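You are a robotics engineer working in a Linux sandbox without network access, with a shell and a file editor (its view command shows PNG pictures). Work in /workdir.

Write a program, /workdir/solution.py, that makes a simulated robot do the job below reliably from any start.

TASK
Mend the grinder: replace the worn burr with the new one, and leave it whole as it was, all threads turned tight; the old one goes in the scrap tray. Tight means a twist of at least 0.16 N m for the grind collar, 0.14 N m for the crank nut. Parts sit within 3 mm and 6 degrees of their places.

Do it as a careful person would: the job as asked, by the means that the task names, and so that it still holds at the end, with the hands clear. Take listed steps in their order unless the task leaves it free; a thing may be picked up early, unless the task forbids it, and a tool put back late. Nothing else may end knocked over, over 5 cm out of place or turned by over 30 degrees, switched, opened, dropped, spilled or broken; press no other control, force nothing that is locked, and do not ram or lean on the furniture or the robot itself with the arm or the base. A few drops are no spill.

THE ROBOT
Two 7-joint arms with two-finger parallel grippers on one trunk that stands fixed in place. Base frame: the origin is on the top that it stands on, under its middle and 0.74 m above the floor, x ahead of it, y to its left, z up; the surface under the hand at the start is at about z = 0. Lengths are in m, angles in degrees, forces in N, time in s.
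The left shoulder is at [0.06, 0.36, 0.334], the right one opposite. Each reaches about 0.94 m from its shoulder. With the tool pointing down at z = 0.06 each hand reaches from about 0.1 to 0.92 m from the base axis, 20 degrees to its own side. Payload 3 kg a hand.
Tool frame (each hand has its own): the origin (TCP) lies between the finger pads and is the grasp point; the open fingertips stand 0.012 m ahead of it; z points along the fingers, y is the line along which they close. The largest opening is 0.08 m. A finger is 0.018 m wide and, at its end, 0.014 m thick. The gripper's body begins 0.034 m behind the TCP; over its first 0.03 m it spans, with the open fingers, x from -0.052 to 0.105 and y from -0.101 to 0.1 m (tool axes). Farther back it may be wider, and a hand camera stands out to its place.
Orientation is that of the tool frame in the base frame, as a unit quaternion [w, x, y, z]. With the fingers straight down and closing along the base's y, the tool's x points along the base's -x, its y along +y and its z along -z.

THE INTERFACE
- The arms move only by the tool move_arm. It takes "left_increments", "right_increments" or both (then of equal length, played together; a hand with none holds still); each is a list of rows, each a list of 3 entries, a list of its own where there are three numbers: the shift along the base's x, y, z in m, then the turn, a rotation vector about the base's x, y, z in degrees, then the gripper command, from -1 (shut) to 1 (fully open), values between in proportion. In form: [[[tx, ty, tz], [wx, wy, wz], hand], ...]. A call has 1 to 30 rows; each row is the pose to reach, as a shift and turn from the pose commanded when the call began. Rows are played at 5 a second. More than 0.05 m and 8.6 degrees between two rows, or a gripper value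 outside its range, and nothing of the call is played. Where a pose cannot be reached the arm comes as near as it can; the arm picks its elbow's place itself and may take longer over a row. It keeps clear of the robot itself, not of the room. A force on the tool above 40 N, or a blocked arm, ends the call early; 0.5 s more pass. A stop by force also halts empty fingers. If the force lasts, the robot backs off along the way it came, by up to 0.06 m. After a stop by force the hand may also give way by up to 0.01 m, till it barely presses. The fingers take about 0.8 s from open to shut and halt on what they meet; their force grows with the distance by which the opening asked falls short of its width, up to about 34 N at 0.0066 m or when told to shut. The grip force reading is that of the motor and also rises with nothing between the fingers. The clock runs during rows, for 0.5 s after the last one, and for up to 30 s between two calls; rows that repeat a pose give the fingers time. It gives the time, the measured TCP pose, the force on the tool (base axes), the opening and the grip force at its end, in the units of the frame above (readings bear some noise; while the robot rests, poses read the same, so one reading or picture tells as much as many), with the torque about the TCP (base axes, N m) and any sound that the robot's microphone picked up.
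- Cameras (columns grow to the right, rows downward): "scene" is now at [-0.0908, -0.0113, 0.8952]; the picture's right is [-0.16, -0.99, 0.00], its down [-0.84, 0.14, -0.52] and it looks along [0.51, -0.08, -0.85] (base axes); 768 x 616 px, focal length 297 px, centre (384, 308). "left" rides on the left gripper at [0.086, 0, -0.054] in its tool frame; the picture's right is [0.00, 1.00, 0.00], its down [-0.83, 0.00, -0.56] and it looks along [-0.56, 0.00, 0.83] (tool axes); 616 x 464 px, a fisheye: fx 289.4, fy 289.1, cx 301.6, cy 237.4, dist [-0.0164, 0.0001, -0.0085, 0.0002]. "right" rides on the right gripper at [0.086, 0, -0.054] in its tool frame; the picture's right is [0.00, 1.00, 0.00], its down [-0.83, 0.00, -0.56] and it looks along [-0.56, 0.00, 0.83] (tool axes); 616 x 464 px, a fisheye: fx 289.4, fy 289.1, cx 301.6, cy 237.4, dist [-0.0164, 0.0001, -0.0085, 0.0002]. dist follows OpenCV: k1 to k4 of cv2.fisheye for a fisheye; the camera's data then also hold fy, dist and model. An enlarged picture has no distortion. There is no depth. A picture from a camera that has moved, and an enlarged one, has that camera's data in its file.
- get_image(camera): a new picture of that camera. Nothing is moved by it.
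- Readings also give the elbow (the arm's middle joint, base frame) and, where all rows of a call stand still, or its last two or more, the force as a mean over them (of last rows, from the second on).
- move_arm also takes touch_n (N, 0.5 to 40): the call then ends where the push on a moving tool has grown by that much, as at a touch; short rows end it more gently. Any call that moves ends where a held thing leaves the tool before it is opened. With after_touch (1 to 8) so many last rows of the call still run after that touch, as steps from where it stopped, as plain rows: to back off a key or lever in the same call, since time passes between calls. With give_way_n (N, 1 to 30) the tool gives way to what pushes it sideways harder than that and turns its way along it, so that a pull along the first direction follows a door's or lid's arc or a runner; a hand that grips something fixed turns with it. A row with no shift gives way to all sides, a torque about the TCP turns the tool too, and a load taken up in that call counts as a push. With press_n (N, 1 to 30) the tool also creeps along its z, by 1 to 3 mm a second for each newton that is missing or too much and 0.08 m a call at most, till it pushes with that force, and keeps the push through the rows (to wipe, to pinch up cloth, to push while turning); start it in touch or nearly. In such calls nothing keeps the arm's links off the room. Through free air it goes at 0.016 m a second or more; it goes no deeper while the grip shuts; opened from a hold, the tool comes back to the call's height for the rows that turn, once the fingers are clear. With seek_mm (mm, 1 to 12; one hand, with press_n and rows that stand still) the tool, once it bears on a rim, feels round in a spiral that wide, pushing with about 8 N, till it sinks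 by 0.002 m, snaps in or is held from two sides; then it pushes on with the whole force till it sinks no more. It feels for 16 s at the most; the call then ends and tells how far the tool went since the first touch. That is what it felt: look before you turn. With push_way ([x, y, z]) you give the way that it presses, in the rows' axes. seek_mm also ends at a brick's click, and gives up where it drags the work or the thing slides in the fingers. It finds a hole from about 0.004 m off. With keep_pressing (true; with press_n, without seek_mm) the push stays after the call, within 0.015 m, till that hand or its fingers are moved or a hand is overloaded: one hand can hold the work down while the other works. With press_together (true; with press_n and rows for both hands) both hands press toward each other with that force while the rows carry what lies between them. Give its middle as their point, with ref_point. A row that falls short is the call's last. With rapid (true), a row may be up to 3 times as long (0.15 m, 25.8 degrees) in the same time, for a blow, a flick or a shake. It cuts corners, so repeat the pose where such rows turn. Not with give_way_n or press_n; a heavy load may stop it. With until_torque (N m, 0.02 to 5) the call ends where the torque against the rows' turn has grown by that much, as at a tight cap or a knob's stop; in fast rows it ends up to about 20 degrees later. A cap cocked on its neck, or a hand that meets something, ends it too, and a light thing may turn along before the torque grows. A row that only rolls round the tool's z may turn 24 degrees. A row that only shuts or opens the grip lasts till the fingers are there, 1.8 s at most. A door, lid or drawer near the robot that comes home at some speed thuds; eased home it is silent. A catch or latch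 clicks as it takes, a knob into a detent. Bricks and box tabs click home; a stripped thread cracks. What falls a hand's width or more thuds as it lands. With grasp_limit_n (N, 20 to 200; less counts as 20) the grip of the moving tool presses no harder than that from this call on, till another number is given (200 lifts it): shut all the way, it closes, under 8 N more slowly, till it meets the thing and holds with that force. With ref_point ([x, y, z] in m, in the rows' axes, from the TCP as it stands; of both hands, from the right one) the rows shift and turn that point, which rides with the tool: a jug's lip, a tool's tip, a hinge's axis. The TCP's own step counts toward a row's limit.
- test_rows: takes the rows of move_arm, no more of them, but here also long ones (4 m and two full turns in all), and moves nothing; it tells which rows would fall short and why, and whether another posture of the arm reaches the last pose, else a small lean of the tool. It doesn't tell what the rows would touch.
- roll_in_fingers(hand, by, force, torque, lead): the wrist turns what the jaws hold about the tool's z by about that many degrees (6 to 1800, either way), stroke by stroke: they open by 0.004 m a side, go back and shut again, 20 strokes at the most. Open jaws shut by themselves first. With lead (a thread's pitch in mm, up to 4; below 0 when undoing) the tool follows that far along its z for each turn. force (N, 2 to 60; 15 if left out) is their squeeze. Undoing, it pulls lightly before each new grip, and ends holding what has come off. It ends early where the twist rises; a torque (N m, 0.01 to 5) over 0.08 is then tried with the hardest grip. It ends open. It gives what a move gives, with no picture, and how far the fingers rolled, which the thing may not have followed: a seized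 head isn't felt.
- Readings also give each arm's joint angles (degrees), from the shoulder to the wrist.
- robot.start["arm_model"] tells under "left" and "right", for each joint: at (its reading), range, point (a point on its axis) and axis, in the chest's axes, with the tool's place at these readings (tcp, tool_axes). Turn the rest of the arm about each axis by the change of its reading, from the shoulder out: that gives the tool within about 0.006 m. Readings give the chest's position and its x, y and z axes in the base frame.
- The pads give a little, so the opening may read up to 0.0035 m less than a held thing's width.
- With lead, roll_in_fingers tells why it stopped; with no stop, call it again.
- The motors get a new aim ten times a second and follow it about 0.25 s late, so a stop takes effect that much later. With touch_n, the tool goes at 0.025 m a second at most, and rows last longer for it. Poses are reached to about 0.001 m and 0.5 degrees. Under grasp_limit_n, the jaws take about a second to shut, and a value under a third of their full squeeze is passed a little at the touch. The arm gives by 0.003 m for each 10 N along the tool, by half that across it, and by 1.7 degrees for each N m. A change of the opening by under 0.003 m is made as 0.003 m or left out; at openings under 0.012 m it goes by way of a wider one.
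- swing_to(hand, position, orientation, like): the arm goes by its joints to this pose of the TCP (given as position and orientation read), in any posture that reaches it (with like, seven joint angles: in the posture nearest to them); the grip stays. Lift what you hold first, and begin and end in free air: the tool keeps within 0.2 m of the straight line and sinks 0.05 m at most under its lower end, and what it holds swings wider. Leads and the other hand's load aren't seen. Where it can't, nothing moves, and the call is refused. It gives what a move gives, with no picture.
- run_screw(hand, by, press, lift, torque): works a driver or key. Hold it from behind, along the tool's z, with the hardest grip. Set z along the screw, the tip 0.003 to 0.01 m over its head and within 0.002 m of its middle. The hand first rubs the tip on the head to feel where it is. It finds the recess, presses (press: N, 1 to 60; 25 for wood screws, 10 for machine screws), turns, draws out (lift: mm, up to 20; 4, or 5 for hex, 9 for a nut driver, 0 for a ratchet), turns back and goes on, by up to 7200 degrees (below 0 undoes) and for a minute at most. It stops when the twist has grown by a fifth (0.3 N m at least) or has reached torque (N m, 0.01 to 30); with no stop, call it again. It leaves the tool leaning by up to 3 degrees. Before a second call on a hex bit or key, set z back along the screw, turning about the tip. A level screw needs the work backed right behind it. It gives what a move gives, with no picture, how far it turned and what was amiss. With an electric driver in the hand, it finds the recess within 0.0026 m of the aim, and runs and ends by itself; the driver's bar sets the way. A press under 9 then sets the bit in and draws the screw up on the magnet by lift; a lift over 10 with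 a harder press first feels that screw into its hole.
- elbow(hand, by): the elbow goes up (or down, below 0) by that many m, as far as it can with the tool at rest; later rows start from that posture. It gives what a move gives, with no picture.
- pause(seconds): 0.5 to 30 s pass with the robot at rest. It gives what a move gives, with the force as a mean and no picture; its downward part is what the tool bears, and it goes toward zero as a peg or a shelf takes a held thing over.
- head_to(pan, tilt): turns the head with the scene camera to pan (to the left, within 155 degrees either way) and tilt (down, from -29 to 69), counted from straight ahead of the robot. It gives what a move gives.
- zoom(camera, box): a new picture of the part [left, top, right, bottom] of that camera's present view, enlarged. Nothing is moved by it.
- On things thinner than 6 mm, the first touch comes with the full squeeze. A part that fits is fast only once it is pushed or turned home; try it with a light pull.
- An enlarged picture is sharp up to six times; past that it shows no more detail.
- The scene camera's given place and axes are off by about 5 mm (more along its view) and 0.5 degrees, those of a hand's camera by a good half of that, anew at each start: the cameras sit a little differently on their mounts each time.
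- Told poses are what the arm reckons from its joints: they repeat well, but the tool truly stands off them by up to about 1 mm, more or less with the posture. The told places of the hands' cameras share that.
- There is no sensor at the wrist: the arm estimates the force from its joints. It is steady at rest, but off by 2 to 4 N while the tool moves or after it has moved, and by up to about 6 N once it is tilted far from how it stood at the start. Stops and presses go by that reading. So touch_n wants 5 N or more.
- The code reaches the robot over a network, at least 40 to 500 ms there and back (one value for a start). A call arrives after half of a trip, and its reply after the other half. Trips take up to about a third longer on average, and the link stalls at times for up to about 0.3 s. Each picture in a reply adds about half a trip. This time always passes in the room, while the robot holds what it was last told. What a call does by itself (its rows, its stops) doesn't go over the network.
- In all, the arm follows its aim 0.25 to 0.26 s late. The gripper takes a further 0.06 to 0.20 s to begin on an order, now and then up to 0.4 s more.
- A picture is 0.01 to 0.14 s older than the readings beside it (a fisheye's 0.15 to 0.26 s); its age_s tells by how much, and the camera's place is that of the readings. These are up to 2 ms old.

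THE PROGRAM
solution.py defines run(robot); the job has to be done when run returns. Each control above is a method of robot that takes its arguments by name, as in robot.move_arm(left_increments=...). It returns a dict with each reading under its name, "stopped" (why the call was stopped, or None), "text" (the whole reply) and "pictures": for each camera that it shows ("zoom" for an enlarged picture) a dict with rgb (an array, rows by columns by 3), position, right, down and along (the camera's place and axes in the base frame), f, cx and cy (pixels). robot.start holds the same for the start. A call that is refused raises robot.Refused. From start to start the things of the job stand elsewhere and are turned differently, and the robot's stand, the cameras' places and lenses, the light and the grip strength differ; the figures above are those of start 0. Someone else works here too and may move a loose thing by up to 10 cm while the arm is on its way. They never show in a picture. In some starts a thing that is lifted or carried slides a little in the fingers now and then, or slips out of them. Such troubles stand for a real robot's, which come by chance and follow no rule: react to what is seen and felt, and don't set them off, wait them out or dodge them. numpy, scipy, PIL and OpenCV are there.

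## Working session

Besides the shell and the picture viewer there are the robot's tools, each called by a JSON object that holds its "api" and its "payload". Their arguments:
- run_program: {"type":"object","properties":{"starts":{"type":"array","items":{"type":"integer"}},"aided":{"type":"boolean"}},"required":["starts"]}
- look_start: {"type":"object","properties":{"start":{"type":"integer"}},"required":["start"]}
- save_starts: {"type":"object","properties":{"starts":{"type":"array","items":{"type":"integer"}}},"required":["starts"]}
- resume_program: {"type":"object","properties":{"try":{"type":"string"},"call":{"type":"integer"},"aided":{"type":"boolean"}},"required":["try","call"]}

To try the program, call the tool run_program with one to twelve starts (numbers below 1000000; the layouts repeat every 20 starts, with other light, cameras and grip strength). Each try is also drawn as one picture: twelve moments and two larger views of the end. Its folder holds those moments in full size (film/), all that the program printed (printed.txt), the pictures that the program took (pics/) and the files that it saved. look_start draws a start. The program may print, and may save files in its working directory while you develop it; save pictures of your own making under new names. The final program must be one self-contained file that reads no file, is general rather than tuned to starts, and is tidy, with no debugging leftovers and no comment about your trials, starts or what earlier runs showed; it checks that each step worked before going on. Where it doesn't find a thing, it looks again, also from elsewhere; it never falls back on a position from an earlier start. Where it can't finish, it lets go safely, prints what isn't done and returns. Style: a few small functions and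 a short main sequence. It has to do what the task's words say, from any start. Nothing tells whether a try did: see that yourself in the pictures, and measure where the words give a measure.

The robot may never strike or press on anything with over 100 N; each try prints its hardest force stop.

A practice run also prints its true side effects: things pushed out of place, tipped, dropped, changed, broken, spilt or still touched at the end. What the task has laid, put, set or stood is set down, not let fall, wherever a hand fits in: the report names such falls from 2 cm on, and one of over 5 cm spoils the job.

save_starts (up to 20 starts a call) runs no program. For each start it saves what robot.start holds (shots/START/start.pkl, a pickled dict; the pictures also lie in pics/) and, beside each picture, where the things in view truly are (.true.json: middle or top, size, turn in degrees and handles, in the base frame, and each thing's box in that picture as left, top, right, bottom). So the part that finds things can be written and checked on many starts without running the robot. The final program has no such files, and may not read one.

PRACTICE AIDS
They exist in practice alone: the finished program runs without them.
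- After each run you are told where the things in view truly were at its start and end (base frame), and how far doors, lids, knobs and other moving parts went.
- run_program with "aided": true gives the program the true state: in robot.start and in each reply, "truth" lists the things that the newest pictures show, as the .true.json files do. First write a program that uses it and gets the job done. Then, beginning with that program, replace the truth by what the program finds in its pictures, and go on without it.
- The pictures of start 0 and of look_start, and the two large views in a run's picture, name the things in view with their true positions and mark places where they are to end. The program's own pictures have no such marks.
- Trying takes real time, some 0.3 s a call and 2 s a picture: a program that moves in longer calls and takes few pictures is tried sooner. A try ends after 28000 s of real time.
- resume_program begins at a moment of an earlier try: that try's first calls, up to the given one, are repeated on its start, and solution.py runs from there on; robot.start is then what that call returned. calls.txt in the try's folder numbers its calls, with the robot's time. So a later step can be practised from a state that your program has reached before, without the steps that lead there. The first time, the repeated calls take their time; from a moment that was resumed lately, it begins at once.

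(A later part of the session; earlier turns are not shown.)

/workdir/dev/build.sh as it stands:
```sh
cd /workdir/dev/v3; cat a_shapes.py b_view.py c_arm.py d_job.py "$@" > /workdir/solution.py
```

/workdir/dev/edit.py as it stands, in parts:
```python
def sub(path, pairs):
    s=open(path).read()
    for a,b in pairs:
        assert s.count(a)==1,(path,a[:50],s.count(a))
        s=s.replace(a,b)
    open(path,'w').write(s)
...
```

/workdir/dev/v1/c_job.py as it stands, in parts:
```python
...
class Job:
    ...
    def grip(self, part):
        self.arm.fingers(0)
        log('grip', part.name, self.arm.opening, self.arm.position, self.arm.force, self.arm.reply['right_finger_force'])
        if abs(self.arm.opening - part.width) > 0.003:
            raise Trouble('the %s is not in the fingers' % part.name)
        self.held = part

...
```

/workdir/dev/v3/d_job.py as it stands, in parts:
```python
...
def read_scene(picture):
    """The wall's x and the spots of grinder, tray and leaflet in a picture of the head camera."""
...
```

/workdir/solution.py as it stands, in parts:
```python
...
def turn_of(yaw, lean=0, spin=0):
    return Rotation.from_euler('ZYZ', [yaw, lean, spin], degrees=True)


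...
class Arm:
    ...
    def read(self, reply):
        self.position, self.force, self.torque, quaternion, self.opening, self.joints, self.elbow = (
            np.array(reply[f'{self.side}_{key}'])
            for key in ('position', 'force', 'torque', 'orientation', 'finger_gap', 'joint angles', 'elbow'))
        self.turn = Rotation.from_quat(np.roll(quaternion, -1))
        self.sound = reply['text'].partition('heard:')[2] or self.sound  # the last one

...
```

```bash
cd /workdir && cat dev/v3/c_arm.py
```

```text
# ---------------------------------------------------------------- the arm
# A pose is (x, y, z, yaw, tilt): the hand leans by tilt toward the heading yaw, and its fingers close level.

class Setback(Exception):
    """A move or a check has failed; the step can be tried again."""


class Shortfall(Setback):
    """The arm has not reached a pose, though nothing stopped it."""


HAND = np.vstack([box((-13, 13), (-101, 101), (-34, -34), step=12), box((-25, 25), (-101, 101), (-70, -55), step=15),
                  box((-32, 32), (-104, 104), (-160, -85), step=18), box((-52, -31), (-18, 18), (-88, -47), step=13),
                  box((71, 107), (-22, 22), (-84, -57), step=15), box((89, 89), (-22, 22), (-45, -45), step=12),
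                  box((-50, 50), (-50, 50), (-170, -100), step=18), box((-65, 65), (-65, 65), (-290, -190), step=34)])
FINGER = box((-9, 9), (0, 18), (-34, 12), step=12)
FOREARM = np.vstack([box((-50, 50), (-60, 125), (-45, 45), step=50), box((-170, -90), (-45, 110), (-45, 45), step=55),
                     box((-390, -215), (-55, 55), (-55, 55), step=60)])
UPPER_LENGTH, FORE_LENGTH = 0.327, 0.393
YAWS = range(0, 360, 10)
ALIKE = [0.03, 0.03, 0.06, 16, 16]  # poses that differ by less are in reach or out of it together
HOME = np.array([0.33, -0.5, 0.45, 0, 0])
PLAIN_POSTURE = [-25, -35, 0, 140, 0, 75, -25]


def tool_turn(pose):
    return turn_of(pose[3], 180 + pose[4])


def pointing(pose):
    tilt = np.radians(pose[4])
    return -np.sin(tilt) * heading(pose[3]) - [0, 0, np.cos(tilt)]


def across(vector, axis):
    return vector - axis * (vector @ axis)


def wrist_of(pose, elbow=SHOULDER):
    along = pointing(pose)
    return pose[:3] - 0.21 * along + 0.088 * unit(across(elbow - pose[:3], along))


def elbow_of(wrist):
    """Where the elbow is, since the arm carries it high."""
    stretch, along = np.linalg.norm(wrist - SHOULDER), unit(wrist - SHOULDER)
    out = np.clip((UPPER_LENGTH ** 2 - FORE_LENGTH ** 2 + stretch ** 2) / (2 * stretch), -UPPER_LENGTH, UPPER_LENGTH)
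    return SHOULDER + out * along + np.sqrt(UPPER_LENGTH ** 2 - out ** 2) * unit(across(np.eye(3)[2], along))


def hand_points(pose, gap):
    finger = FINGER + [0, gap / 2, 0]
    return tool_turn(pose).apply(np.vstack([HAND, finger, finger * [1, -1, 1]])) + pose[:3]


def forearm_points(pose):
    wrist = wrist_of(pose, elbow_of(wrist_of(pose)))
    ahead = unit(wrist - elbow_of(wrist))
    left = unit(np.cross(ahead, pointing(pose)))
    return wrist + FOREARM @ [ahead, left, np.cross(ahead, left)]


def depth(tilt):
    """How far the hand reaches below the TCP."""
    return -hand_points(np.array([0, 0, 0, 0, tilt]), 0)[:, 2].min()


def at_height(pose, z):
    return np.r_[pose[:2], z, pose[3:]]


def raised(pose, by):
    return at_height(pose, pose[2] + by)


def line(*corners, step=0.04, turn=8):
    poses = []
    for start, end in zip(corners, corners[1:]):
        count = max(1, np.linalg.norm((end - start)[:3]) / step, np.linalg.norm((end - start)[3:]) / turn)
        poses += list(np.linspace(start, end, int(np.ceil(count)) + 1)[1:])
    return poses


def within_roll(pose):
    """The same pose, its yaw counted the way round that the wrist can roll."""
    middle = bearing(pose[:3] - SHOULDER) + 45
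    return np.r_[pose[:3], middle + wrap(pose[3] - middle), pose[4]]


def strain(pose):
    """How ill a pose suits the right arm: stretched, folded, near the robot, rolled far or leaning back."""
    wrist = wrist_of(pose)
    stretch, roll = np.linalg.norm(wrist - SHOULDER), pose[3] - bearing(pose[:3] - SHOULDER)
    excess = (stretch - 0.62, 10 * (stretch - 0.7), 0.3 - stretch, 5 * (0.27 - stretch), 0.2 - np.hypot(*wrist[:2]),
              0.3 - apart(wrist, SHOULDER * [1, -1, 1]), (abs(roll - 40) - 125) / 30,
              (-pose[4] * np.cos(np.radians(roll)) - 20) / 20)
    return 5 * np.maximum(excess, 0).sum() + 0.0007 * abs(roll - 20)


class Arm:
    def __init__(self, robot, side):
        self.robot, self.side, self.pose, self.gap, self.sound = robot, side, HOME, 0.08, ''
        self.read(robot.start)
        self.adopt()

    def read(self, reply):
        self.position, self.force, self.torque, quaternion, self.opening, self.joints, self.elbow = (
            np.array(reply[f'{self.side}_{key}'])
            for key in ('position', 'force', 'torque', 'orientation', 'finger_gap', 'joint angles', 'elbow'))
        self.turn = Rotation.from_quat(np.roll(quaternion, -1))
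        self.sound = reply['text'].partition('heard:')[2] or self.sound  # the last one

    def adopt(self):
        """Count further moves from the measured pose."""
        axes = self.turn.as_matrix()
        yaw = self.pose[3] + wrap(bearing([axes[1, 1], -axes[0, 1]]) - self.pose[3])
        self.pose, self.aim = np.r_[self.position, yaw, bearing([-axes[2, 2], axes[2, 0]])], self.turn

    def rows(self, poses, gaps):
        rows = []
        for pose, gap in zip(poses, gaps):
            turn, yaw = (tool_turn(pose) * self.aim.inv()).as_rotvec(degrees=True), pose[3] - self.pose[3]
            if abs(yaw) > 90 and turn[2] * yaw < 0:  # the long way round
                turn -= 360 * unit(turn)
            rows.append([(pose[:3] - self.pose[:3]).tolist(), turn.tolist(), float(gap / 0.04 - 1)])
        return {self.side + '_increments': rows}

    def reaches(self, corners):
        poses = line(self.pose, *corners, step=1, turn=60)
        return self.robot.test_rows(**self.rows(poses, [self.gap] * len(poses)))['text'].startswith('every row')

    def play(self, poses, gaps=None, **options):
        """Go through the poses; True if a stop that the options ask for has ended them early."""
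        gaps = gaps or [self.gap] * len(poses)
        for first in range(0, len(poses), 30):
            some, grips = poses[first:first + 30], gaps[first:first + 30]
            reply = self.robot.move_arm(**self.rows(some, grips), **options)
            self.read(reply)
            self.pose, self.aim, self.gap = some[-1].copy(), tool_turn(some[-1]), grips[-1]
            stopped = reply['stopped'] or ''
            if 'changed by' in stopped:
                self.pose[2] = self.position[2]
                return True
            if stopped or np.linalg.norm(self.position - self.pose[:3]) > 0.015:
                self.pose = min(some, key=lambda pose: (tool_turn(pose) * self.turn.inv()).magnitude())
                self.adopt()
                if options and stopped and not any(word in stopped for word in ('left the tool', 'blocked', 'limit')):
                    return True
                raise Setback(stopped) if stopped else Shortfall('the arm fell short')
        return False

    def move(self, pose, gap=None, step=0.04):
        """Go straight to the pose, or come back if it proves to be out of reach."""
        start = self.pose
        with suppress(Shortfall):
            for _ in range(3):
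                poses = line(self.pose, pose, step=step)
                self.play(poses, None if gap is None else [gap] * len(poses))
                if np.linalg.norm(self.position - pose[:3]) < 0.004 and (self.turn * self.aim.inv()).magnitude() < 0.05:
                    return
                self.rest()
        self.play(line(self.pose, start, step=step))
        raise Shortfall('the arm fell short')

    def rest(self, seconds=0.5):
        self.read(self.robot.pause(seconds=seconds))
        self.adopt()

    def settle(self):
        """Come to rest and take out what is left of the error."""
        pose = self.pose
        self.rest()
        self.play([pose] * 2)

    def feel(self, z, force=6, step=0.04):
        """Go straight down to this height; True if something is touched on the way."""
        return self.play(line(self.pose, at_height(self.pose, z), step=step), touch_n=force)

    def raise_elbow(self):
        if self.elbow[2] < elbow_of(wrist_of(self.pose))[2] - 0.03:
            with suppress(self.robot.Refused):
                self.read(self.robot.elbow(hand=self.side, by=0.25))
                self.adopt()

    def swing_home(self):
        self.read(self.robot.swing_to(hand=self.side, position=HOME[:3].tolist(), like=PLAIN_POSTURE,
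                                      orientation=np.roll(tool_turn(HOME).as_quat(), 1).tolist()))
        self.pose = HOME
        self.adopt()

    def fingers(self, gap):
        self.play([self.pose] * 2, [gap] * 2)


# ---------------------------------------------------------------- the hand camera

SEEN = 0.25


def camera_axes(picture):
    return np.array([picture['right'], picture['down'], picture['along']]).T


def match(picture, shape, spots, reach, step, turns=(0,)):
    """The best fit of a part's shape near one of the spots; what has the tray's red is no part."""
    corners = np.vstack([bounds(shape, spot) for spot in spots])
    middle, size = (corners.min(0) + corners.max(0)) / 2, np.ptp(corners, axis=0)
    view = View(picture, middle, size[:2].max() / 2 + size[2] / 3 + reach + 0.01, step)
    view.taboo = view.red
    return view.best(shape, spots, reach, turns)


def spun(spot, turns):
    return [Spot(spot.place, turn_of(turn) * spot.turn) for turn in turns]


class Eyes:
    def __init__(self, robot, arm):
        self.robot, self.arm = robot, arm
        self.mount = np.array([0, -0.0411, -0.093])  # from the TCP to the camera, in the camera's axes

    def placed(self, picture):
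        return dict(picture, position=picture['tcp'] + camera_axes(picture) @ self.mount)

    def picture(self, centre, half):
        """A picture of the level square round this point, enlarged if the square is small."""
        reply = self.robot.get_image(camera='right')
        picture = self.placed(dict(reply['pictures']['right'], tcp=self.arm.position))
        pixels = project(picture, centre + half * box((-1000, 1000), (-1000, 1000), (0, 0)))
        size = max(np.ptp(pixels, axis=0).max(), 104)
        if size > 400:
            return picture
        corner = np.clip((pixels.min(0) + pixels.max(0) - size) / 2, 0, np.array(picture['rgb'].shape[1::-1]) - size)
        reply = self.robot.zoom(camera='right', box=[int(value) for value in (*corner, *(corner + size))])
        return self.placed(dict(reply['pictures']['zoom'], tcp=self.arm.position))

    def calibrate(self, pictures, nut):
        """Correct the camera's mount until all these pictures agree on the nut's place, and return that place."""
        for reach, step in (0.015, 0.0003), (0.004, 0.0002):
            terms, misses = [], []
            for picture in map(self.placed, pictures):
                seen = match(picture, NUT.top, [Spot(nut)], reach, step)
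                if seen.score > SEEN:
                    ray = bounds(NUT.top, seen)[1][2] * np.eye(3)[2] + seen.place * [1, 1, 0] - picture['position']
                    across = np.eye(3) - np.outer(ray, ray) / (ray @ ray)
                    terms.append(across @ np.c_[camera_axes(picture), -np.eye(3)[:, :2]])
                    misses.append(across @ (nut - seen.place))
            if len(terms) < len(pictures) - 1:
                raise Setback('the crank nut is not where the grinder seemed to be')
            change = np.linalg.lstsq(np.vstack(terms), np.hstack(misses), rcond=None)[0]
            self.mount, nut = self.mount + change[:3], nut + [*change[3:], 0]
        if abs(np.vstack(terms) @ change - np.hstack(misses)).max() > 0.002:
            raise Setback('the pictures of the crank nut do not agree')
        return nut

    def find(self, part, spot, reach, swing=15):
        """Measure where a part lies that is known to be within reach and swing of this spot."""
        shape = part.top if upright(spot) else part.body + part.top + part.under
        low, high = bounds(shape, spot)
        picture = self.picture((low + high) / 2, (high - low)[:2].max() * (0.5 + swing / 180) + reach + 0.005)
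        step = max(0.00015, (high - low).max() / (130 if upright(spot) and part is not CRANK else 300))
        if part.period or not upright(spot):
            return match(picture, shape, spun(spot, range(-swing, swing + 1, 3)), reach, step, np.arange(-2, 2.1, 0.5))
        spot = match(picture, shape, [spot], reach, step)
        if part is NUT and match(picture, NUT_STEM, [spot], 0.001, step).score > SEEN:
            return Spot(spot.place + [0, 0, NUT.hold], turn_of(0, 180), spot.score)
        return spot

    def recognise(self, part, rests, point, yaws=YAWS):
        """The likeliest way for the part to lie, if it is what covers this point of the table."""
        picture, found = self.picture(point, 0.1), []
        for lean, spin in rests:
            spots = []
            for yaw in yaws if lean % 180 or part is CRANK else [0]:
                turn = turn_of(yaw, lean, spin)
                low, high = bounds(part.body, Spot(np.zeros(3), turn))
                middle = point + (picture['position'] - point) * (high - low)[2] / 2 / picture['position'][2]
                spots.append(Spot(middle - (low + high) / 2, turn))
            turns = range(-6, 7, 2) if len(spots) > 1 else [0]
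            found.append(match(picture, part.body + part.top + part.under, spots, 0.04, 0.0006, turns))
        return max(found, key=lambda spot: spot.score)
```

```bash
cd /workdir && sed -n 1,300p dev/v3/d_job.py
```

```text
# ---------------------------------------------------------------- the job

def read_scene(picture):
    """The wall's x and the spots of grinder, tray and leaflet in a picture of the head camera."""
    view = View(picture, np.array([0.8, 0.15, 0]), 0.25, 0.004)
    green = np.median(view.green[..., 0], 0)
    wall = view.points[0, 2 + (green[:-4] - green[4:]).argmax(), 0]
    view = View(picture, np.array([wall - 0.57, -0.1, 0]), 0.55, 0.003)
    tray = view.best(TRAY, spun(Spot(view.reddest()), range(0, 180, 10)), 0.05, range(-4, 5, 2))
    view.only(~view.table())

    def anywhere(shape, nearest, yaws):
        places = [p for p in box((nearest, 650), (-450, 350), (0, 0), step=130) if apart(p, tray.place) > 0.08]
        return view.best(shape, [spot for p in places for spot in spun(Spot(p), yaws)], 0.08, range(-6, 7, 2))
    return wall, anywhere(GRINDER, 250, range(0, 90, 15)), tray, anywhere(LEAFLET, 400, range(-48, 49, 6))


def open_gap(part):
    return min(0.08, part.width + 0.02)


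def shut_gap(part):
    """Narrow enough for the hardest grip, yet too wide to catch the post or the burr if the part is gone."""
    return part.width - 0.009


def evidence(part, spot):
    """Over 1 if the part may well be at this spot; round shapes are mistaken more easily."""
    return spot.score / (SEEN if part.period else 1.6 * SEEN)


def likely_yaws(part, spot):
    """A ring or collar on its side looks the same either way round, so it is taken to point as it did before."""
    if part in (RING, COLLAR) and abs(axis_of(spot)[2]) < 0.5:
        return bearing(axis_of(spot)) + np.arange(-80, 91, 10)
    return YAWS


def grips(part, spot, gap):
    """(cost, pose) of each way to grip a loose part: its usual grip is free, one that rights it costs under 1."""
    if upright(spot):
        for yaw in [facing(spot) + 180] if part is CRANK else YAWS:
            yield 0, np.r_[spot.place + [0, 0, part.hold], yaw, part.tilt]
    up, body = axis_of(spot), solids(placed(part.body, spot))
    for rank, handle in enumerate(np.array(part.handles) / 1000):
        for tilt in -35, -20, 0, 20, 40, 55:
            lowest = depth(tilt) + 0.001
            for yaw in bearing(up) + np.arange(0, 360, 15):
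                pose = np.r_[spot.place + spot.turn.apply(handle), yaw, tilt]
                pose[:3] -= tool_turn(pose).apply([0, 0, 0.004])
                pose[2] = max(pose[2], lowest)
                needed = abs(wrap(tilt - bearing([up[2], up @ heading(yaw)]) - 10)) - 90 * (up[2] < -0.5)
                skew = abs(up @ heading(yaw + 90))
                rights = not upright(spot) and skew < 0.1 and needed < 47 + 250 * handle[2]
                if clearance(hand_points(pose, gap), body) > 0.002:
                    yield (0.5 if rights else 2 + min(skew, 1.2 - skew)) + rank / 10 + abs(tilt - 10) / 300, pose


class Job:
    def __init__(self, robot):
        self.robot, self.arm = robot, Arm(robot, 'right')
        self.eyes = Eyes(robot, self.arm)
        self.wall = self.axis = self.tray = self.crank_yaw = None
        self.fixtures = []      # pieces of what never moves
        self.spots = {}         # where each part is, unless it is held or lost
        self.held = self.grip = self.width = None   # the part in the hand, its spot in the tool's frame, the opening
        self.lost_at = None     # where a search begins
        self.barred = []        # poses that have proved blocked or out of reach in this step
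        self.upset = False      # whether the part of this step may have toppled

    # ------------------------------------------------------------ getting about

    def seat(self, part):
        return Spot(self.axis + [0, 0, part.seat], turn_of(self.crank_yaw))

    def over_post(self, place):
        return apart(place, self.axis) < 0.01

    def mounted(self, part):
        return part in self.spots and self.over_post(self.spots[part].place)

    def carried(self, pose):
        return Spot(pose[:3] + tool_turn(pose).apply(self.grip.place), tool_turn(pose) * self.grip.turn)

    def pieces(self, but=None):
        parts = [piece for part, spot in self.spots.items() if part is not but for piece in placed(part.body, spot)]
        return self.fixtures + placed(TRAY_ROOM, self.tray) + parts

    def obstacles(self, but=None):
        reserved = placed(WORN.body, self.tray) if self.held not in (None, WORN) else []
        return solids([*self.pieces(but), *reserved, WALL + [self.wall, 0, 0]])

    def clear(self, poses, gap, obstacles, margin):
        for pose in poses:
            load = placed(self.held.body, self.carried(pose)) if self.held else []
            if clearance(np.vstack([hand_points(pose, gap), forearm_points(pose), *load]), obstacles) < margin:
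                return False
        return True

    def route(self, goal):
        """Up, across at the lowest free height, and down; the hand turns on the way, first, last or mid-table."""
        start, obstacles, middle = self.arm.pose, self.obstacles(), [0.38, -0.05, 0]
        bearable = max(strain(start), strain(goal)) + 0.8
        for margin in 0.012, 0.002:
            for via in ([], [np.r_[start[:3], goal[3:]]], [np.r_[goal[:3], start[3:]]],
                        [np.r_[middle, start[3:]], np.r_[middle, goal[3:]]]):
                levels = ([at_height(pose, max(start[2], goal[2]) + by) for pose in (start, *via, goal)]
                          for by in np.arange(0, 0.35, 0.02))
                for corners in levels:
                    poses = line(*corners, step=0.015)
                    if self.clear(poses[::-1], self.arm.gap, obstacles, margin):
                        if max(map(strain, poses)) < bearable and self.arm.reaches([*corners, goal, raised(goal, 0.1)]):
                            return [*corners, goal]
                        break
        return []

    def travel(self, goal, gap=None):
        route = self.route(goal)
        if not route:
            raise Setback('there is no free way')
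        try:
            for pose in route:
                if abs(pose - self.arm.pose).max() > 0.002:
                    self.arm.raise_elbow()
                    self.arm.move(pose, gap)
        except Shortfall:
            self.barred.append(goal)
            raise
        self.arm.settle()
        self.check_hold()

    def unwind(self):
        """Give the arm its plain posture back, high over the table, if its shoulder or its wrist has wound up."""
        arm = self.arm
        if abs(arm.joints[[2, 4]]).max() > 110 or not self.route(HOME):
            for pose in filter(self.route, (HOME, np.r_[0.38, -0.25, 0.45, arm.pose[3:]], at_height(arm.pose, 0.35))):
                self.travel(pose)
                with suppress(self.robot.Refused):
                    return arm.swing_home()

    def choose(self, options, gap, margin, but=None):
        """The pose of the cheapest option (cost, pose, later poses) that the hand has the room and the reach for."""
        self.unwind()
        obstacles, ranked, failed = self.obstacles(but), [], list(self.barred)
        for cost, *poses in options:
            poses = [within_roll(pose) for pose in poses]
            cost += sum(map(strain, poses))
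            ranked += [(cost, margin, poses), (cost + 0.6, margin / 3, poses), (cost + 2.5, 0, poses)]
        for _, room, poses in sorted(ranked, key=lambda option: option[0]):
            hopeless = len(failed) > 25 or any((abs(poses[0] - pose) < ALIKE).all() for pose in failed)
            descents = (raised(pose, by) for by in np.arange(0, 0.26, 0.02) for pose in poses)
            if not hopeless and self.clear(descents, gap, obstacles, room):
                if self.route(poses[0]):
                    return poses[0]
                failed.append(poses[0])
        raise Setback('the hand cannot get there')

    # ------------------------------------------------------------ finding things

    def survey(self):
        """Find the wall, grinder, tray and leaflet with the head camera, then the grinder's axis with the hand's."""
        left = Arm(self.robot, 'left')
        left.rest()
        left.move(HOME * [1, -1, 1, 1, 1])
        for pan, shift in (0, 0), (-15, 0.1), (15, -0.1):
            self.arm.move(at_height(self.arm.pose, HOME[2]))
            self.arm.move(HOME + [shift, 0, 0, 0, 0])
            self.robot.head_to(pan=pan, tilt=60)
            self.wall, grinder, self.tray, leaflet = read_scene(self.robot.get_image(camera='scene')['pictures']['scene'])
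            if grinder.score > 0.6 and self.tray.score > 0.35 and leaflet.score > 0.25:
                break
        else:
            raise Setback('the grinder, the tray or the leaflet is not to be seen')
        self.fixtures = ROBOT_FEET + placed(LEAFLET_ROOM, leaflet)
        nut, pictures = grinder.place + [0, 0, NUT.seat], []
        for view in (0.24, -20, 0), (0.25, 20, 45), (0.25, 90, 45), (0.26, 90, 0), (0.24, 150, 45), (0.24, 200, 0):
            self.travel(np.r_[nut[:2], view])
            pictures.append(self.eyes.picture(nut + [0, 0, NUT.hold], 0.05))
            if len(pictures) == 1:
                nut = match(pictures[0], NUT.top, [Spot(nut)], 0.035, 0.0004).place
        self.axis = self.eyes.calibrate(pictures, nut) * [1, 1, 0]
        shift = self.axis - grinder.place
        self.wall, self.tray = self.wall + shift[0], Spot(self.tray.place + shift, self.tray.turn)
        self.fixtures = (ROBOT_FEET + placed(LEAFLET_ROOM, Spot(leaflet.place + shift, leaflet.turn))
                         + placed(GRINDER_ROOM, Spot(self.axis, grinder.turn)))
        self.crank_yaw = 0
        self.crank_yaw = facing(self.inspect(CRANK, 180))
        self.spots = {part: self.seat(part) for part in STACK + [WORN]}
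        self.lost_at = self.axis - [0.02, 0, 0]

    def inspect(self, part, swing):
        """Look at a part in the grinder, from another side if need be."""
        for yaw in 90, 40, 140:
            self.travel(np.r_[self.axis[:2], 0.245, yaw, 45])
            spot = self.eyes.find(part, self.seat(part), 0.003, swing)
            if spot.score > SEEN:
                return spot
        raise Setback(f'the {part.name} is not to be seen in the grinder')

    def scan(self, part, vantage):
        """Look down on the table about this point: the spots where the part may be, the likeliest first."""
        self.spots.pop(part, None)
        options = [(4 * apart(place, vantage), np.r_[place[:2], 0.37, yaw, 20])
                   for place in box((150, 600), (-600, 350), (0, 0), step=51) for yaw in YAWS[::4]]
        self.travel(self.choose(options, 0.08, 0.02), 0.08)
        below = self.arm.position * [1, 1, 0] - 0.06 * heading(self.arm.pose[3])
        view = View(self.eyes.picture(below, 0.3), below, 0.3, 0.0015)
        hand = placed([FINGER + [0, y, 0] for y in (-0.058, 0.04)], Spot(self.arm.position, self.arm.turn))
        points = view.strays(self.pieces() + hand, self.wall - 0.01) + [self.tray.place] * self.upset
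        points = sorted((p for p in points if p[0] > 0 and apart(p, below) < 0.4), key=lambda p: apart(p, below))
        found = [self.eyes.recognise(part, part.rests if self.upset else part.rests[:1], p) for p in points[:6]]
        found = [spot for spot in found if clearance(middle_of(part, spot)[None], self.obstacles()) > 0]
        return sorted((spot for spot in found if evidence(part, spot) > 1), key=lambda spot: -spot.score)

    def guesses(self, part):
        """Where the part was left, then what is seen from one vantage point after another, doubtful things last."""
        if part in self.spots:
            self.lost_at = self.spots[part].place
            yield self.spots[part]
            self.upset = True
        vantages, doubtful = box((200, 500), (-600, 300), (0, 0), step=310), []
        for vantage in [self.lost_at, *sorted(vantages, key=lambda place: apart(place, self.lost_at))]:
            found = self.scan(part, vantage)
            if found and (evidence(part, found[0]) > 1.4 or not self.upset):
                yield found.pop(0)
            doubtful += found
        yield from sorted(doubtful, key=lambda spot: -spot.score)[:4]

    def viewpoint(self, part, spot):
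        """Right over an upright part; a little back from a toppled one, so that the fingers do not hide it."""
        place = spot.place if upright(spot) else middle_of(part, spot)
        top = max(bounds(part.body, spot)[1][2], np.vstack(part.body)[:, 2].max())
        options = []
        for yaw in YAWS:
            askew = abs(wrap(yaw - facing(spot) - 180)) if part is CRANK and upright(spot) else 0
            for back, by, tilt in (0, 0.045, 45), (0, 0.045, 25), (0.04, 0.08, 45), (0.04, 0.15, 20), (0.15, 0.25, 20):
                if back or upright(spot):
                    pose = np.r_[(place + back * heading(yaw))[:2], top + by, yaw, tilt]
                    options.append((3 * by + (45 - tilt + askew) / 200, pose))
        return self.choose(options, open_gap(part), 0.012)

    def confirm(self, part, spot):
        """Look at a spot from close by, until the part is seen to be where it was thought to be."""
        for _ in range(4):
            self.spots[part], middle = spot, middle_of(part, spot)
            self.travel(self.viewpoint(part, spot), open_gap(part))
            if self.upset:
                spot = self.eyes.recognise(part, part.rests, middle * [1, 1, 0], likely_yaws(part, spot))
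            spot = self.eyes.find(part, spot, 0.02, 30 if part.period == 60 else 15)
            if evidence(part, spot) < 1:
                break
            if np.linalg.norm(middle_of(part, spot) - middle) < 0.006:
                return spot
        raise Setback(f'the {part.name} is not there')

    def locate(self, part):
        for spot in self.guesses(part):
            with suppress(Setback):
                self.spots[part] = self.confirm(part, spot)
                return
        self.spots.pop(part, None)
        if self.upset and apart(self.lost_at, self.axis) < 0.15:  # it may have dropped over the post
            self.spots[part] = self.seat(part)
        raise Setback(f'the {part.name} is not to be found on the table')

    def locate_tray(self):
        for _ in range(4):
            options = [(0, np.r_[self.tray.place[:2], 0.22, yaw, 45]) for yaw in YAWS]
            self.travel(self.choose(options, self.arm.gap, 0.012))
            view = View(self.eyes.picture(self.tray.place, 0.25), self.tray.place, 0.25, 0.0015)
            spots = spun(self.tray, range(-40, 41, 5)) + spun(Spot(view.reddest()), range(0, 180, 10))
            before, self.tray = self.tray, view.best(TRAY, spots, 0.05, range(-3, 4))
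            if self.tray.score > SEEN and apart(before.place, self.tray.place) < 0.02:
                return
        raise Setback('the tray is not to be found')

    # ------------------------------------------------------------ taking and putting

    def best_grip(self, part):
        """The pose and the opening to come with, which is narrower or wider than usual in a cramped place."""
        for gap in open_gap(part), part.width + 0.007, 0.08:
            with suppress(Setback):
                return self.choose(grips(part, self.spots[part], gap), gap, 0.012, but=part), gap
        raise Setback(f'the hand cannot get at the {part.name}')

    def grasp(self, part):
        """Grip the part; True if in its usual grip, False if in one by which it can only be righted or moved."""
        arm, spot = self.arm, self.spots[part]
        if self.mounted(part):
            pose = np.r_[spot.place + [0, 0, part.hold], facing(spot) + 180 if part is CRANK else 90, part.tilt]
            pose = within_roll(pose)
            self.travel(at_height(pose, max(0.225, pose[2] + 0.04)), open_gap(part))
        else:
            pose, gap = self.best_grip(part)
            self.travel(raised(pose, 0.05), gap)
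        usual = upright(spot) and np.allclose([*(pose[:3] - spot.place), pose[4]], [0, 0, part.hold, part.tilt])
        self.barred.append(pose)
        if arm.feel(pose[2], 10) and arm.position[2] > pose[2] + 0.003:
```

```bash
cd /workdir && sed -n 300,560p dev/v3/d_job.py; cat dev/v3/z_dev.py dev/v3/z_drop.py
```

```text
        if arm.feel(pose[2], 10) and arm.position[2] > pose[2] + 0.003:
            raise Setback(f'the hand met something over the {part.name}')
        self.barred.pop()
        self.lost_at = self.spots.pop(part).place
        arm.fingers(shut_gap(part) if usual else 0)
        if arm.opening < 0.004 or usual and abs(arm.opening - part.width) > 0.003:
            raise Setback(f'the {part.name} is not between the fingers')
        inverse = tool_turn(pose).inv()
        self.held, self.width = part, arm.opening
        self.grip = Spot(inverse.apply(spot.place - arm.pose[:3]), inverse * spot.turn)
        return usual

    def holding(self):
        return abs(self.arm.opening - self.width) < 0.003

    def check_hold(self):
        if self.held and not self.holding():
            raise Setback(f'the {self.held.name} has slipped')

    def lift(self):
        """Raise the held part off the table, or free of the grinder."""
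        arm, part = self.arm, self.held
        if not self.over_post(arm.pose):
            return arm.move(raised(arm.pose, 0.05))
        if part in THREADS:
            self.unscrew(part, THREADS[part])
        arm.play(line(arm.pose, raised(arm.pose, 0.012), step=0.004))
        arm.move(at_height(arm.pose, max(arm.pose[2], POST_TOP + 0.018 + part.hold)), step=0.03)

    def take(self, part):
        """Get the part into its usual grip from wherever it is, putting it down in between if that takes more."""
        for _ in range(7):
            if not self.mounted(part):
                self.locate(part)
            usual = self.grasp(part)
            self.lift()
            if usual:
                return
            self.park()
            self.upset = True
        raise Setback(f'the {part.name} cannot be stood up')

    def landing(self):
        """The TCP's height and tilt for setting the held part down: as near upright as it will rest."""
        options = []
        for tilt in range(-56, 77):
            spot = self.carried(np.array([0, 0, 0, 0, tilt]))
            foot, hand = -bounds(self.held.body, spot)[0][2], depth(tilt)
            lean = np.degrees(np.arccos(np.clip(axis_of(spot)[2], -1, 1)))
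            cost = abs(wrap(lean, 90)) + lean / 6 + abs(tilt - self.arm.pose[4]) / 50
            options.append((cost + 3000 * max(0, hand - foot - 0.005), max(foot, hand), tilt))
        return min(options)[1:]

    def set_down(self, pose):
        arm = self.arm
        self.travel(raised(pose, 0.05))
        arm.move(raised(pose, 0.02))
        for _ in range(2):
            if arm.position[2] > pose[2] + 0.002:
                arm.feel(pose[2] - 0.012, step=0.002)
        self.let_go(self.carried(pose))

    def let_go(self, spot):
        arm, part = self.arm, self.held
        self.check_hold()
        arm.fingers(open_gap(part))
        self.held, self.spots[part] = None, spot
        arm.move(at_height(arm.pose, max(arm.pose[2] + 0.05, 0.225 if self.over_post(arm.pose) else 0)), step=0.03)

    def park(self):
        """Set the held part down on a free patch near the grinder, if possible with room for its next grip."""
        part, obstacles, options = self.held, self.obstacles(), []
        z, tilt = self.landing()
        onward = sorted(grips(part, self.carried(np.array([0, 0, z, 0, tilt])), open_gap(part)),
                        key=lambda grip: grip[0] + abs(wrap(grip[1][3], 180)) / 1000)[:2]
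        for place in box((120, 620), (-600, 300), (0, 0), step=25):
            room = clearance(place[None], obstacles, 0.11) - part.width / 2
            cost = apart(place, self.axis) - min(room, 0.06)
            for yaw in bearing(place - SHOULDER) + np.arange(-80, 161, 20) if room > 0.035 else []:
                pose = np.r_[place[:2], z, yaw, tilt]
                options.append((cost + 3, pose))
                for extra, grip in onward:
                    options.append((cost + extra, pose, np.r_[place + turn_of(yaw).apply(grip[:3]), yaw + grip[3], grip[4]]))
        self.set_down(self.choose(options, open_gap(part), 0.025))

    # ------------------------------------------------------------ threads and fits

    def regrip(self, part, z, yaw):
        """Let go of a threaded part, swing the hand back and grip it again."""
        pose = np.r_[self.axis[:2], z, yaw, part.tilt]
        poses = [self.arm.pose, *line(self.arm.pose, pose, turn=THREADS[part].row), pose, pose]
        self.arm.play(poses, [part.width + 0.012] * (len(poses) - 1) + [shut_gap(part)])

    def unscrew(self, part, thread):
        """Undo the part stroke by stroke, until it follows a light pull."""
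        arm, z, stroke = self.arm, self.arm.position[2], []
        for _ in range(2 * thread.turns * 360 // (thread.high - thread.low)):
            arm.play(stroke + [at_height(stroke[-1] if stroke else arm.pose, z + 0.003)] * 2)
            if arm.position[2] > z + 0.002:
                return
            self.regrip(part, z, thread.low)
            z += thread.pitch * (thread.high - thread.low) / 360
            stroke = line(arm.pose, np.r_[self.axis[:2], z, thread.high, part.tilt], turn=thread.row)
        raise Setback(f'the {part.name} does not come off')

    def twist(self, part):
        """Turn a little further and measure the torque that the part bears, from the change as the fingers open."""
        arm = self.arm
        arm.play([arm.pose - [0, 0, 0, 6, 0]] * 4)
        loaded = arm.torque[2]
        arm.play([arm.pose] * 4, [part.width + 0.012] * 4)
        return loaded - arm.torque[2]

    def tighten(self, part, thread):
        """Screw the part down stroke by stroke, until it has had its turns and bears more than the torque asked."""
        arm, z, left = self.arm, self.arm.position[2] - 0.001, thread.turns * 360
        for _ in range(40):
            start = arm.pose[3]
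            end = np.r_[self.axis[:2], z - thread.pitch * (start - thread.low) / 360, thread.low, part.tilt]
            row = thread.row if left > 400 else min(thread.row, 10)
            stopped = arm.play(line(arm.pose, end, turn=row), until_torque=thread.torque)
            left -= start - arm.pose[3]
            z = max(z - thread.pitch * (start - arm.pose[3]) / 360, part.seat + part.hold)
            if (stopped or left < 0) and self.twist(part) > 0.2 and left < 300:
                return arm.fingers(shut_gap(part))
            if left < -720:
                break
            self.regrip(part, z, thread.high)
        raise Setback(f'the {part.name} does not get tight')

    def insert(self, part):
        """Lower the part over the post by touch, feeling round for the way in where it bears on a rim."""
        arm, home = self.arm, part.seat + part.hold
        slack = 0.008 if part in THREADS else 0.003 if part is HOPPER else 0.005
        for attempt in range(4):
            if attempt == 1:
                arm.play([raised(arm.pose, -0.003)] * 2)
                arm.play([at_height(arm.pose, arm.position[2] + 0.001)])
            elif attempt:
                arm.play([arm.pose] * 4, press_n=8, seek_mm=4, push_way=[0, 0, -1])
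                arm.adopt()
            arm.feel(home - 0.004)
            if arm.position[2] < home + slack:
                return
        raise Setback(f'the {part.name} does not go in')

    def snap_in(self):
        arm = self.arm
        while 'snap' not in arm.sound:
            if arm.force[2] > 34 or arm.pose[2] < HOPPER.seat + HOPPER.hold - 0.014:
                raise Setback('the hopper does not snap in')
            arm.play([raised(arm.pose, -0.0015)] * 2)
        arm.play([at_height(arm.pose, arm.position[2])])

    def align(self, part):
        """Turn a seated part until it faces the way that the crank did at the start."""
        for _ in range(5):
            self.spots[part] = Spot(self.seat(part).place, self.inspect(part, 30).turn)
            error = wrap(self.crank_yaw - facing(self.spots[part]), part.period)
            if abs(error) < 2.5:
                return
            self.grasp(part)
            self.arm.move(self.arm.pose + [0, 0, 0, error, 0])
            self.let_go(self.seat(part))
        raise Setback(f'the {part.name} does not face the right way')

    # ------------------------------------------------------------ the steps

    def remove(self, part):
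        if not self.mounted(part):
            return self.locate(part)
        self.take(part)
        self.park()

    def scrap(self, part):
        for _ in range(3):
            if not self.mounted(part):
                self.locate(part)
                x, y, _ = self.tray.turn.inv().apply(middle_of(part, self.spots[part]) - self.tray.place)
                if abs(x) < 0.06 and abs(y) < 0.045:
                    return
            self.take(part)
            self.locate_tray()
            options = [(0, np.r_[self.tray.place[:2], part.hold + 0.004, yaw, part.tilt]) for yaw in YAWS]
            self.set_down(self.choose(options, open_gap(part), 0.012))
        raise Setback(f'the {part.name} is not in the tray')

    def mount(self, part):
        if self.mounted(part):
            self.remove(part)
        self.take(part)
        yaw = THREADS[part].high if part in THREADS else 90
        pose = np.r_[self.axis[:2], POST_TOP + 0.018 + part.hold, yaw, part.tilt]
        if part.period:
            pose[3] += wrap(self.crank_yaw - facing(self.carried(pose)), part.period)
        self.unwind()
        self.travel(pose)
        self.insert(part)
        if part in THREADS:
            self.tighten(part, THREADS[part])
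        if part is HOPPER:
            self.snap_in()
        self.let_go(self.seat(part))
        if part.period:
            self.align(part)

    def free_hand(self):
        """After a setback: put down what the hand still holds, or note that it has lost it."""
        arm, part = self.arm, self.held
        arm.rest(2)
        if part and self.holding():
            self.lift()
            return self.park()
        if part:
            self.held, self.lost_at = None, arm.position * [1, 1, 0]
            if self.over_post(arm.pose):
                self.spots[part] = self.seat(part)
        arm.fingers(min(0.08, arm.opening + 0.02))

    def withdraw(self):
        self.arm.move(at_height(self.arm.pose, max(self.arm.pose[2], 0.35)))

    def abandon(self):
        """The last resort: lower what is held until it rests, and open the hand."""
        with suppress(Setback, self.robot.Refused):
            if self.held:
                self.arm.feel(0.012)
            self.arm.fingers(0.08)
            self.withdraw()

    def manages(self, step, *parts):
        """Do a step, beginning it anew after each setback; False if it keeps failing."""
        for _ in range(8):
            try:
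                if self.upset:
                    self.free_hand()
                step(*parts)
                self.upset, self.barred = False, []
                return True
            except (Setback, self.robot.Refused) as setback:
                print('Setback:', setback)
                self.upset = True
        return False


def run(robot):
    job = Job(robot)
    steps = [('find the grinder', job.survey), ('find the new burr', job.locate, NEW),
             *((f'take off the {part.name}', job.remove, part) for part in STACK),
             ('put the worn burr in the tray', job.scrap, WORN),
             *((f'fit the {part.name}', job.mount, part) for part in [NEW] + STACK[::-1]),
             ('check the crank', job.align, CRANK)]
    while steps and job.manages(*steps[0][1:]):
        del steps[0]
    if not job.manages(job.withdraw):
        job.abandon()
    print('Not done: ' + ', '.join(step[0] for step in steps) if steps else 'The grinder is mended.')


# ================================================================ dev only
import functools, time as _time, traceback
LOG = open('log.txt', 'w')
NOW = [0.0, 0, 0]
TRUTH = {}
ELBOW = []
NAMES = {'crank': 'grinder crank', 'hopper': 'copper hopper'}
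def log(*a):
    with np.printoptions(precision=4, suppress=True, linewidth=250):
        print('%6.1f c%d' % (NOW[0], NOW[1]), *a, file=LOG, flush=True)

def show(v):
    if isinstance(v, Part): return v.name
    if isinstance(v, Spot): return 'Spot(%s ypr%s %.2f)' % (np.round(v.place * 1000, 1), np.round([facing(v), np.degrees(np.arccos(np.clip(v.turn.apply([0, 0, 1])[2], -1, 1))), bearing(v.turn.apply([0, 0, 1]))], 1), v.score)
    if isinstance(v, np.ndarray) and v.size < 7: return str(np.round(v, 4).tolist())
    if isinstance(v, (tuple,)) and not hasattr(v, '_fields'): return '(' + ' '.join(map(show, v)) + ')'
    if isinstance(v, (int, float, bool, np.floating)): return '%.4g' % v
    return '' if v is None else '.'

class Proxy:
    def __init__(self, robot): self.r, self.start, self.Refused = robot, robot.start, robot.Refused
    def __getattr__(self, name):
        def call(**kw):
            NOW[1] += 1
            r = getattr(self.r, name)(**kw)
            NOW[0] = r.get('time', NOW[0]); NOW[2] += len(r.get('pictures') or {})
            for t in r.get('truth', []): TRUTH[t['name']] = t
            if 'right_elbow' in r: ELBOW.append(r['right_elbow'] + r['right_joint angles'])
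            opts = {k: v for k, v in kw.items() if not k.endswith('increments')}
            extra = [l for l in r['text'].split('\n') if l.startswith(('heard', 'the right', 'row'))]
            if name == 'move_arm' and (opts or extra or r['stopped']):
                log('     move', opts, (r['stopped'] or '')[:75], [e[:110] for e in extra], np.array(r['right_position']), np.array(r['right_force']), 'Tz', r['right_torque'][2], 'gap', r['right_finger_gap'])
            if name == 'elbow': log('     elbow', r['right_elbow'], r['right_joint angles'], r['stopped'] or '')
            if name == 'test_rows' and not r['text'].startswith('every'): log('     test', r['text'][:130].replace('\n', ' '))
            if name in ('get_image', 'zoom'):
                p = list(r['pictures'].values())[0]
                log('     pic', NOW[2], name, 'tcp', np.array(JOB[0].arm.position), 'mount', JOB[0].eyes.mount)
            return r
        return call

import pickle
KEPT = []
_picture = Eyes.picture
def picture(self, centre, half):
    p = _picture(self, centre, half); LAST[0] = {k: v for k, v in p.items() if k != 'rgb'}; LAST[0]['n'] = NOW[2]
    return p
Eyes.picture = picture
LAST = [None]
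def keep(name, part, a, out):
    plain = lambda x: (x.place, x.turn.as_quat(), x.score) if isinstance(x, Spot) else x
    KEPT.append(dict(kind=name, part=part.name, args=[plain(x) for x in a[2:]], out=plain(out), pic=LAST[0], call=NOW[1], truth=TRUTH.get(NAMES.get(part.name, part.name))))
    pickle.dump(KEPT, open('kept.pkl', 'wb'))
_strays = View.strays
def strays(self, known, wall):
    out = _strays(self, known, wall)
    KEPT.append(dict(kind='strays', known=known, wall=wall, out=out, pic=LAST[0], call=NOW[1], corner=self.corner, truth=dict(TRUTH)))
    log('   strays', [np.round(p[:2] * 1000).tolist() for p in out][:12])
    return out
View.strays = strays

def traced(owner, name, before=False):
    f = getattr(owner, name) if isinstance(owner, type) else owner[name]
    @functools.wraps(f)
    def g(*a, **k):
        args = ' '.join(show(x) for x in a if show(x) != '.')
        if before: log('>>', name, args)
        t0 = _time.process_time()
        try: out = f(*a, **k)
        except Setback as e:
            log('!!', name, args, e, JOB[0].arm.position, JOB[0].arm.pose[3:]); raise
        if not before:
            part = next((x for x in a if isinstance(x, Part)), None)
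            if name in ('find', 'recognise'): keep(name, part, a, out)
            t = part and TRUTH.get(NAMES.get(part.name, part.name))
            log('  ', name, args, '->', show(out), '[%.1fs]' % (_time.process_time() - t0), 'TRUE %s' % [t['centre'], t['yaw'], t['tilt'], t['foot_top_z']] if t and name in ('find', 'recognise') else '')
        return out
    if isinstance(owner, type): setattr(owner, name, g)
    else: owner[name] = g

for n in 'survey remove scrap mount withdraw free_hand locate locate_tray align park insert tighten unscrew grasp'.split(): traced(Job, n, True)
for n in 'choose twist landing confirm'.split(): traced(Job, n)
traced(Arm, 'swing_home', True)
for n in 'find recognise calibrate'.split(): traced(Eyes, n)
traced(globals(), 'read_scene')
JOB = [None]
_print = print
def print(*a, **k):
    if a and a[0] == 'Setback:': return None if 'fumbled' in str(a[1]) else _print('<%s>' % str(a[1]).split(';')[0][-26:], end=' ')
    return _print(*(str(x)[:60] if 'file' not in k and str(x).startswith('Not done') else x for x in a), **k)
_init = Job.__init__
def _remember(self, robot): JOB[0] = self; _init(self, robot)
Job.__init__ = _remember
_run = run
def run(robot):
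    try: _run(Proxy(robot))
    except Exception: log(traceback.format_exc()); print(traceback.format_exc()[-400:])
    np.save('elbow.npy', np.array(ELBOW)); log('elbow lowest', min(ELBOW, key=lambda e: e[2]))
    log('END', TRUTH.get('mill scrap'), show(JOB[0].tray))


# ================================================================ dev only: open the fingers in mid-carry to practise the recovery
RNG = np.random.default_rng()
FUMBLE = dict(left=None, count=0)
_grasp, _move = Job.grasp, Arm.move
def grasp(self, part):
    FUMBLE['left'] = RNG.uniform(0.03, 0.3) if RNG.random() < 0.3 and FUMBLE['count'] < 5 else None
    return _grasp(self, part)
def move(self, pose, gap=None, step=0.04):
    job = JOB[0]
    if job.held and FUMBLE['left'] is not None:
        far = np.linalg.norm((pose - self.pose)[:3])
        if far > FUMBLE['left']:
            poses = line(self.pose, pose, step=step)
            n = max(0, int(len(poses) * FUMBLE['left'] / far) - 1)
            FUMBLE['left'], shut = None, self.gap; FUMBLE['count'] += 1
            some = (poses + [pose] * 3)[:n + 3]
            log('FUMBLE', job.held.name, some[n + 1])
            print('[%s]' % job.held.name[-6:], end=' ')
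            self.play(some, [shut] * n + [min(0.08, self.opening + 0.02)] * 3)
            self.fingers(min(0.08, job.width + 0.02)); self.fingers(shut)
            raise Setback('fumbled')
        FUMBLE['left'] -= far
    return _move(self, pose, gap, step)
Job.grasp, Arm.move = grasp, move
```

```bash
cd /workdir && awk 'length > 120 {print FILENAME": "FNR": "length}' dev/v3/[a-d]_*.py; cat dev/edit.py; cat dev/t19.py | head -60
```

```text
dev/v3/d_job.py: 171: 122
dev/v3/d_job.py: 382: 125
def sub(path, pairs):
    s=open(path).read()
    for a,b in pairs:
        assert s.count(a)==1,(path,a[:50],s.count(a))
        s=s.replace(a,b)
    open(path,'w').write(s)
def between(path,a,b,new):
    s=open(path).read(); i=s.index(a); j=s.index(b,i); open(path,'w').write(s[:i]+new+s[j:])
from fake import *
from multiprocessing import Pool
def work(n):
    rng=np.random.default_rng(n); job=scene(n); out=[]
    for part in STACK+[WORN]:
        src=job.spots[part]
        hold(job,part,np.r_[src.place+[0,0,part.hold],90,part.tilt]); job.held=None
        for trial in range(2):
            keep=dict(job.spots); O=job.obstacles()
            while True:
                xy=job.axis+abs(rng.normal(0.1,0.1))*heading(rng.uniform(0,360))
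                s=resting(part,xy,rng.uniform(0,360),part.rests[rng.integers(1,len(part.rests))])
                pts=np.vstack(placed(part.body,s)); pts=np.vstack([pts,(pts+pts.mean(0))/2]); pts[:,2]=np.maximum(pts[:,2],0.002)
                if clearance(pts,O)>-0.001: break
            job.spots[part]=s; job.arm.pose=np.r_[0.38,-0.05,0.37,60,20]; seq=''; t0=time.time(); job.arm.tests=0
            try:
                for i in range(6):
                    job.arm.pose=job.viewpoint(part,job.spots[part])
                    pose,gap=job.best_grip(part); G=list(grips(part,job.spots[part],gap))
                    c=min(c for c,g in G if np.allclose(within_roll(g),pose)); seq+='U' if c==0 else 'G' if c<1 else 'r'
                    if c==0: break
                    hold(job,part,pose); seq+='.'; job.park(); job.spots[part]=settle(part,job.spots[part])
            except Setback:
                seq+='X'; pickle.dump(dict(n=n,part=part.name,spots={p.name:tuple(s) for p,s in job.spots.items()},pose=job.arm.pose,held=bool(job.held),grip=tuple(job.grip),first=tuple(s)),open('/workdir/dev/cases/%d_%s_%d.pkl'%(n,part.name[-5:].strip().replace(' ',''),trial),'wb'))
            out.append((n,part.name,round(lean_of(s)),np.round((xy-job.axis)[:2]*1000),np.round(xy[:2]*1000),seq,round(time.time()-t0,1),job.arm.tests))
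            job.spots=keep; job.held=None
        job.spots[part]=src; hold(job,part,np.r_[src.place+[0,0,part.hold],90,part.tilt])
        if part is not WORN: job.park()
    return out
if __name__=='__main__':
    import collections
    N=sorted(int(os.path.basename(d)) for d in glob.glob('/workdir/shots/*'))[:20]
    with Pool(2) as pool: R=sum(pool.map(work,N[:int(sys.argv[1])],1),[])
    pickle.dump(R,open('t19.pkl','wb'))
    for name in [p.name for p in STACK+[WORN]]:
        print(name,dict(collections.Counter(r[5] for r in R if r[1]==name)))
    print('time',np.percentile([r[6] for r in R],[50,90,100]),'tests',np.percentile([r[7] for r in R],[50,90,100]))
    for r in R:
        if not r[5].endswith('U'): print(*r)
```

```bash
cd /workdir/dev && cat > e44.py <<'EOF'
from edit import *
sub('v3/d_job.py', [
("""            self.wall, grinder, self.tray, leaflet = read_scene(self.robot.get_image(camera='scene')['pictures']['scene'])
""", """            picture = self.robot.get_image(camera='scene')['pictures']['scene']
            self.wall, grinder, self.tray, leaflet = read_scene(picture)
"""),
("""                    options.append((cost + extra, pose, np.r_[place + turn_of(yaw).apply(grip[:3]), yaw + grip[3], grip[4]]))
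""", """                    later = np.r_[place + turn_of(yaw).apply(grip[:3]), yaw + grip[3], grip[4]]
                    options.append((cost + extra, pose, later))
"""),
])
EOF
python e44.py && cd /workdir && sh dev/build.sh z_dev.py && python -c "import ast;ast.parse(open('solution.py').read())" && echo ok
```

```text
ok
```

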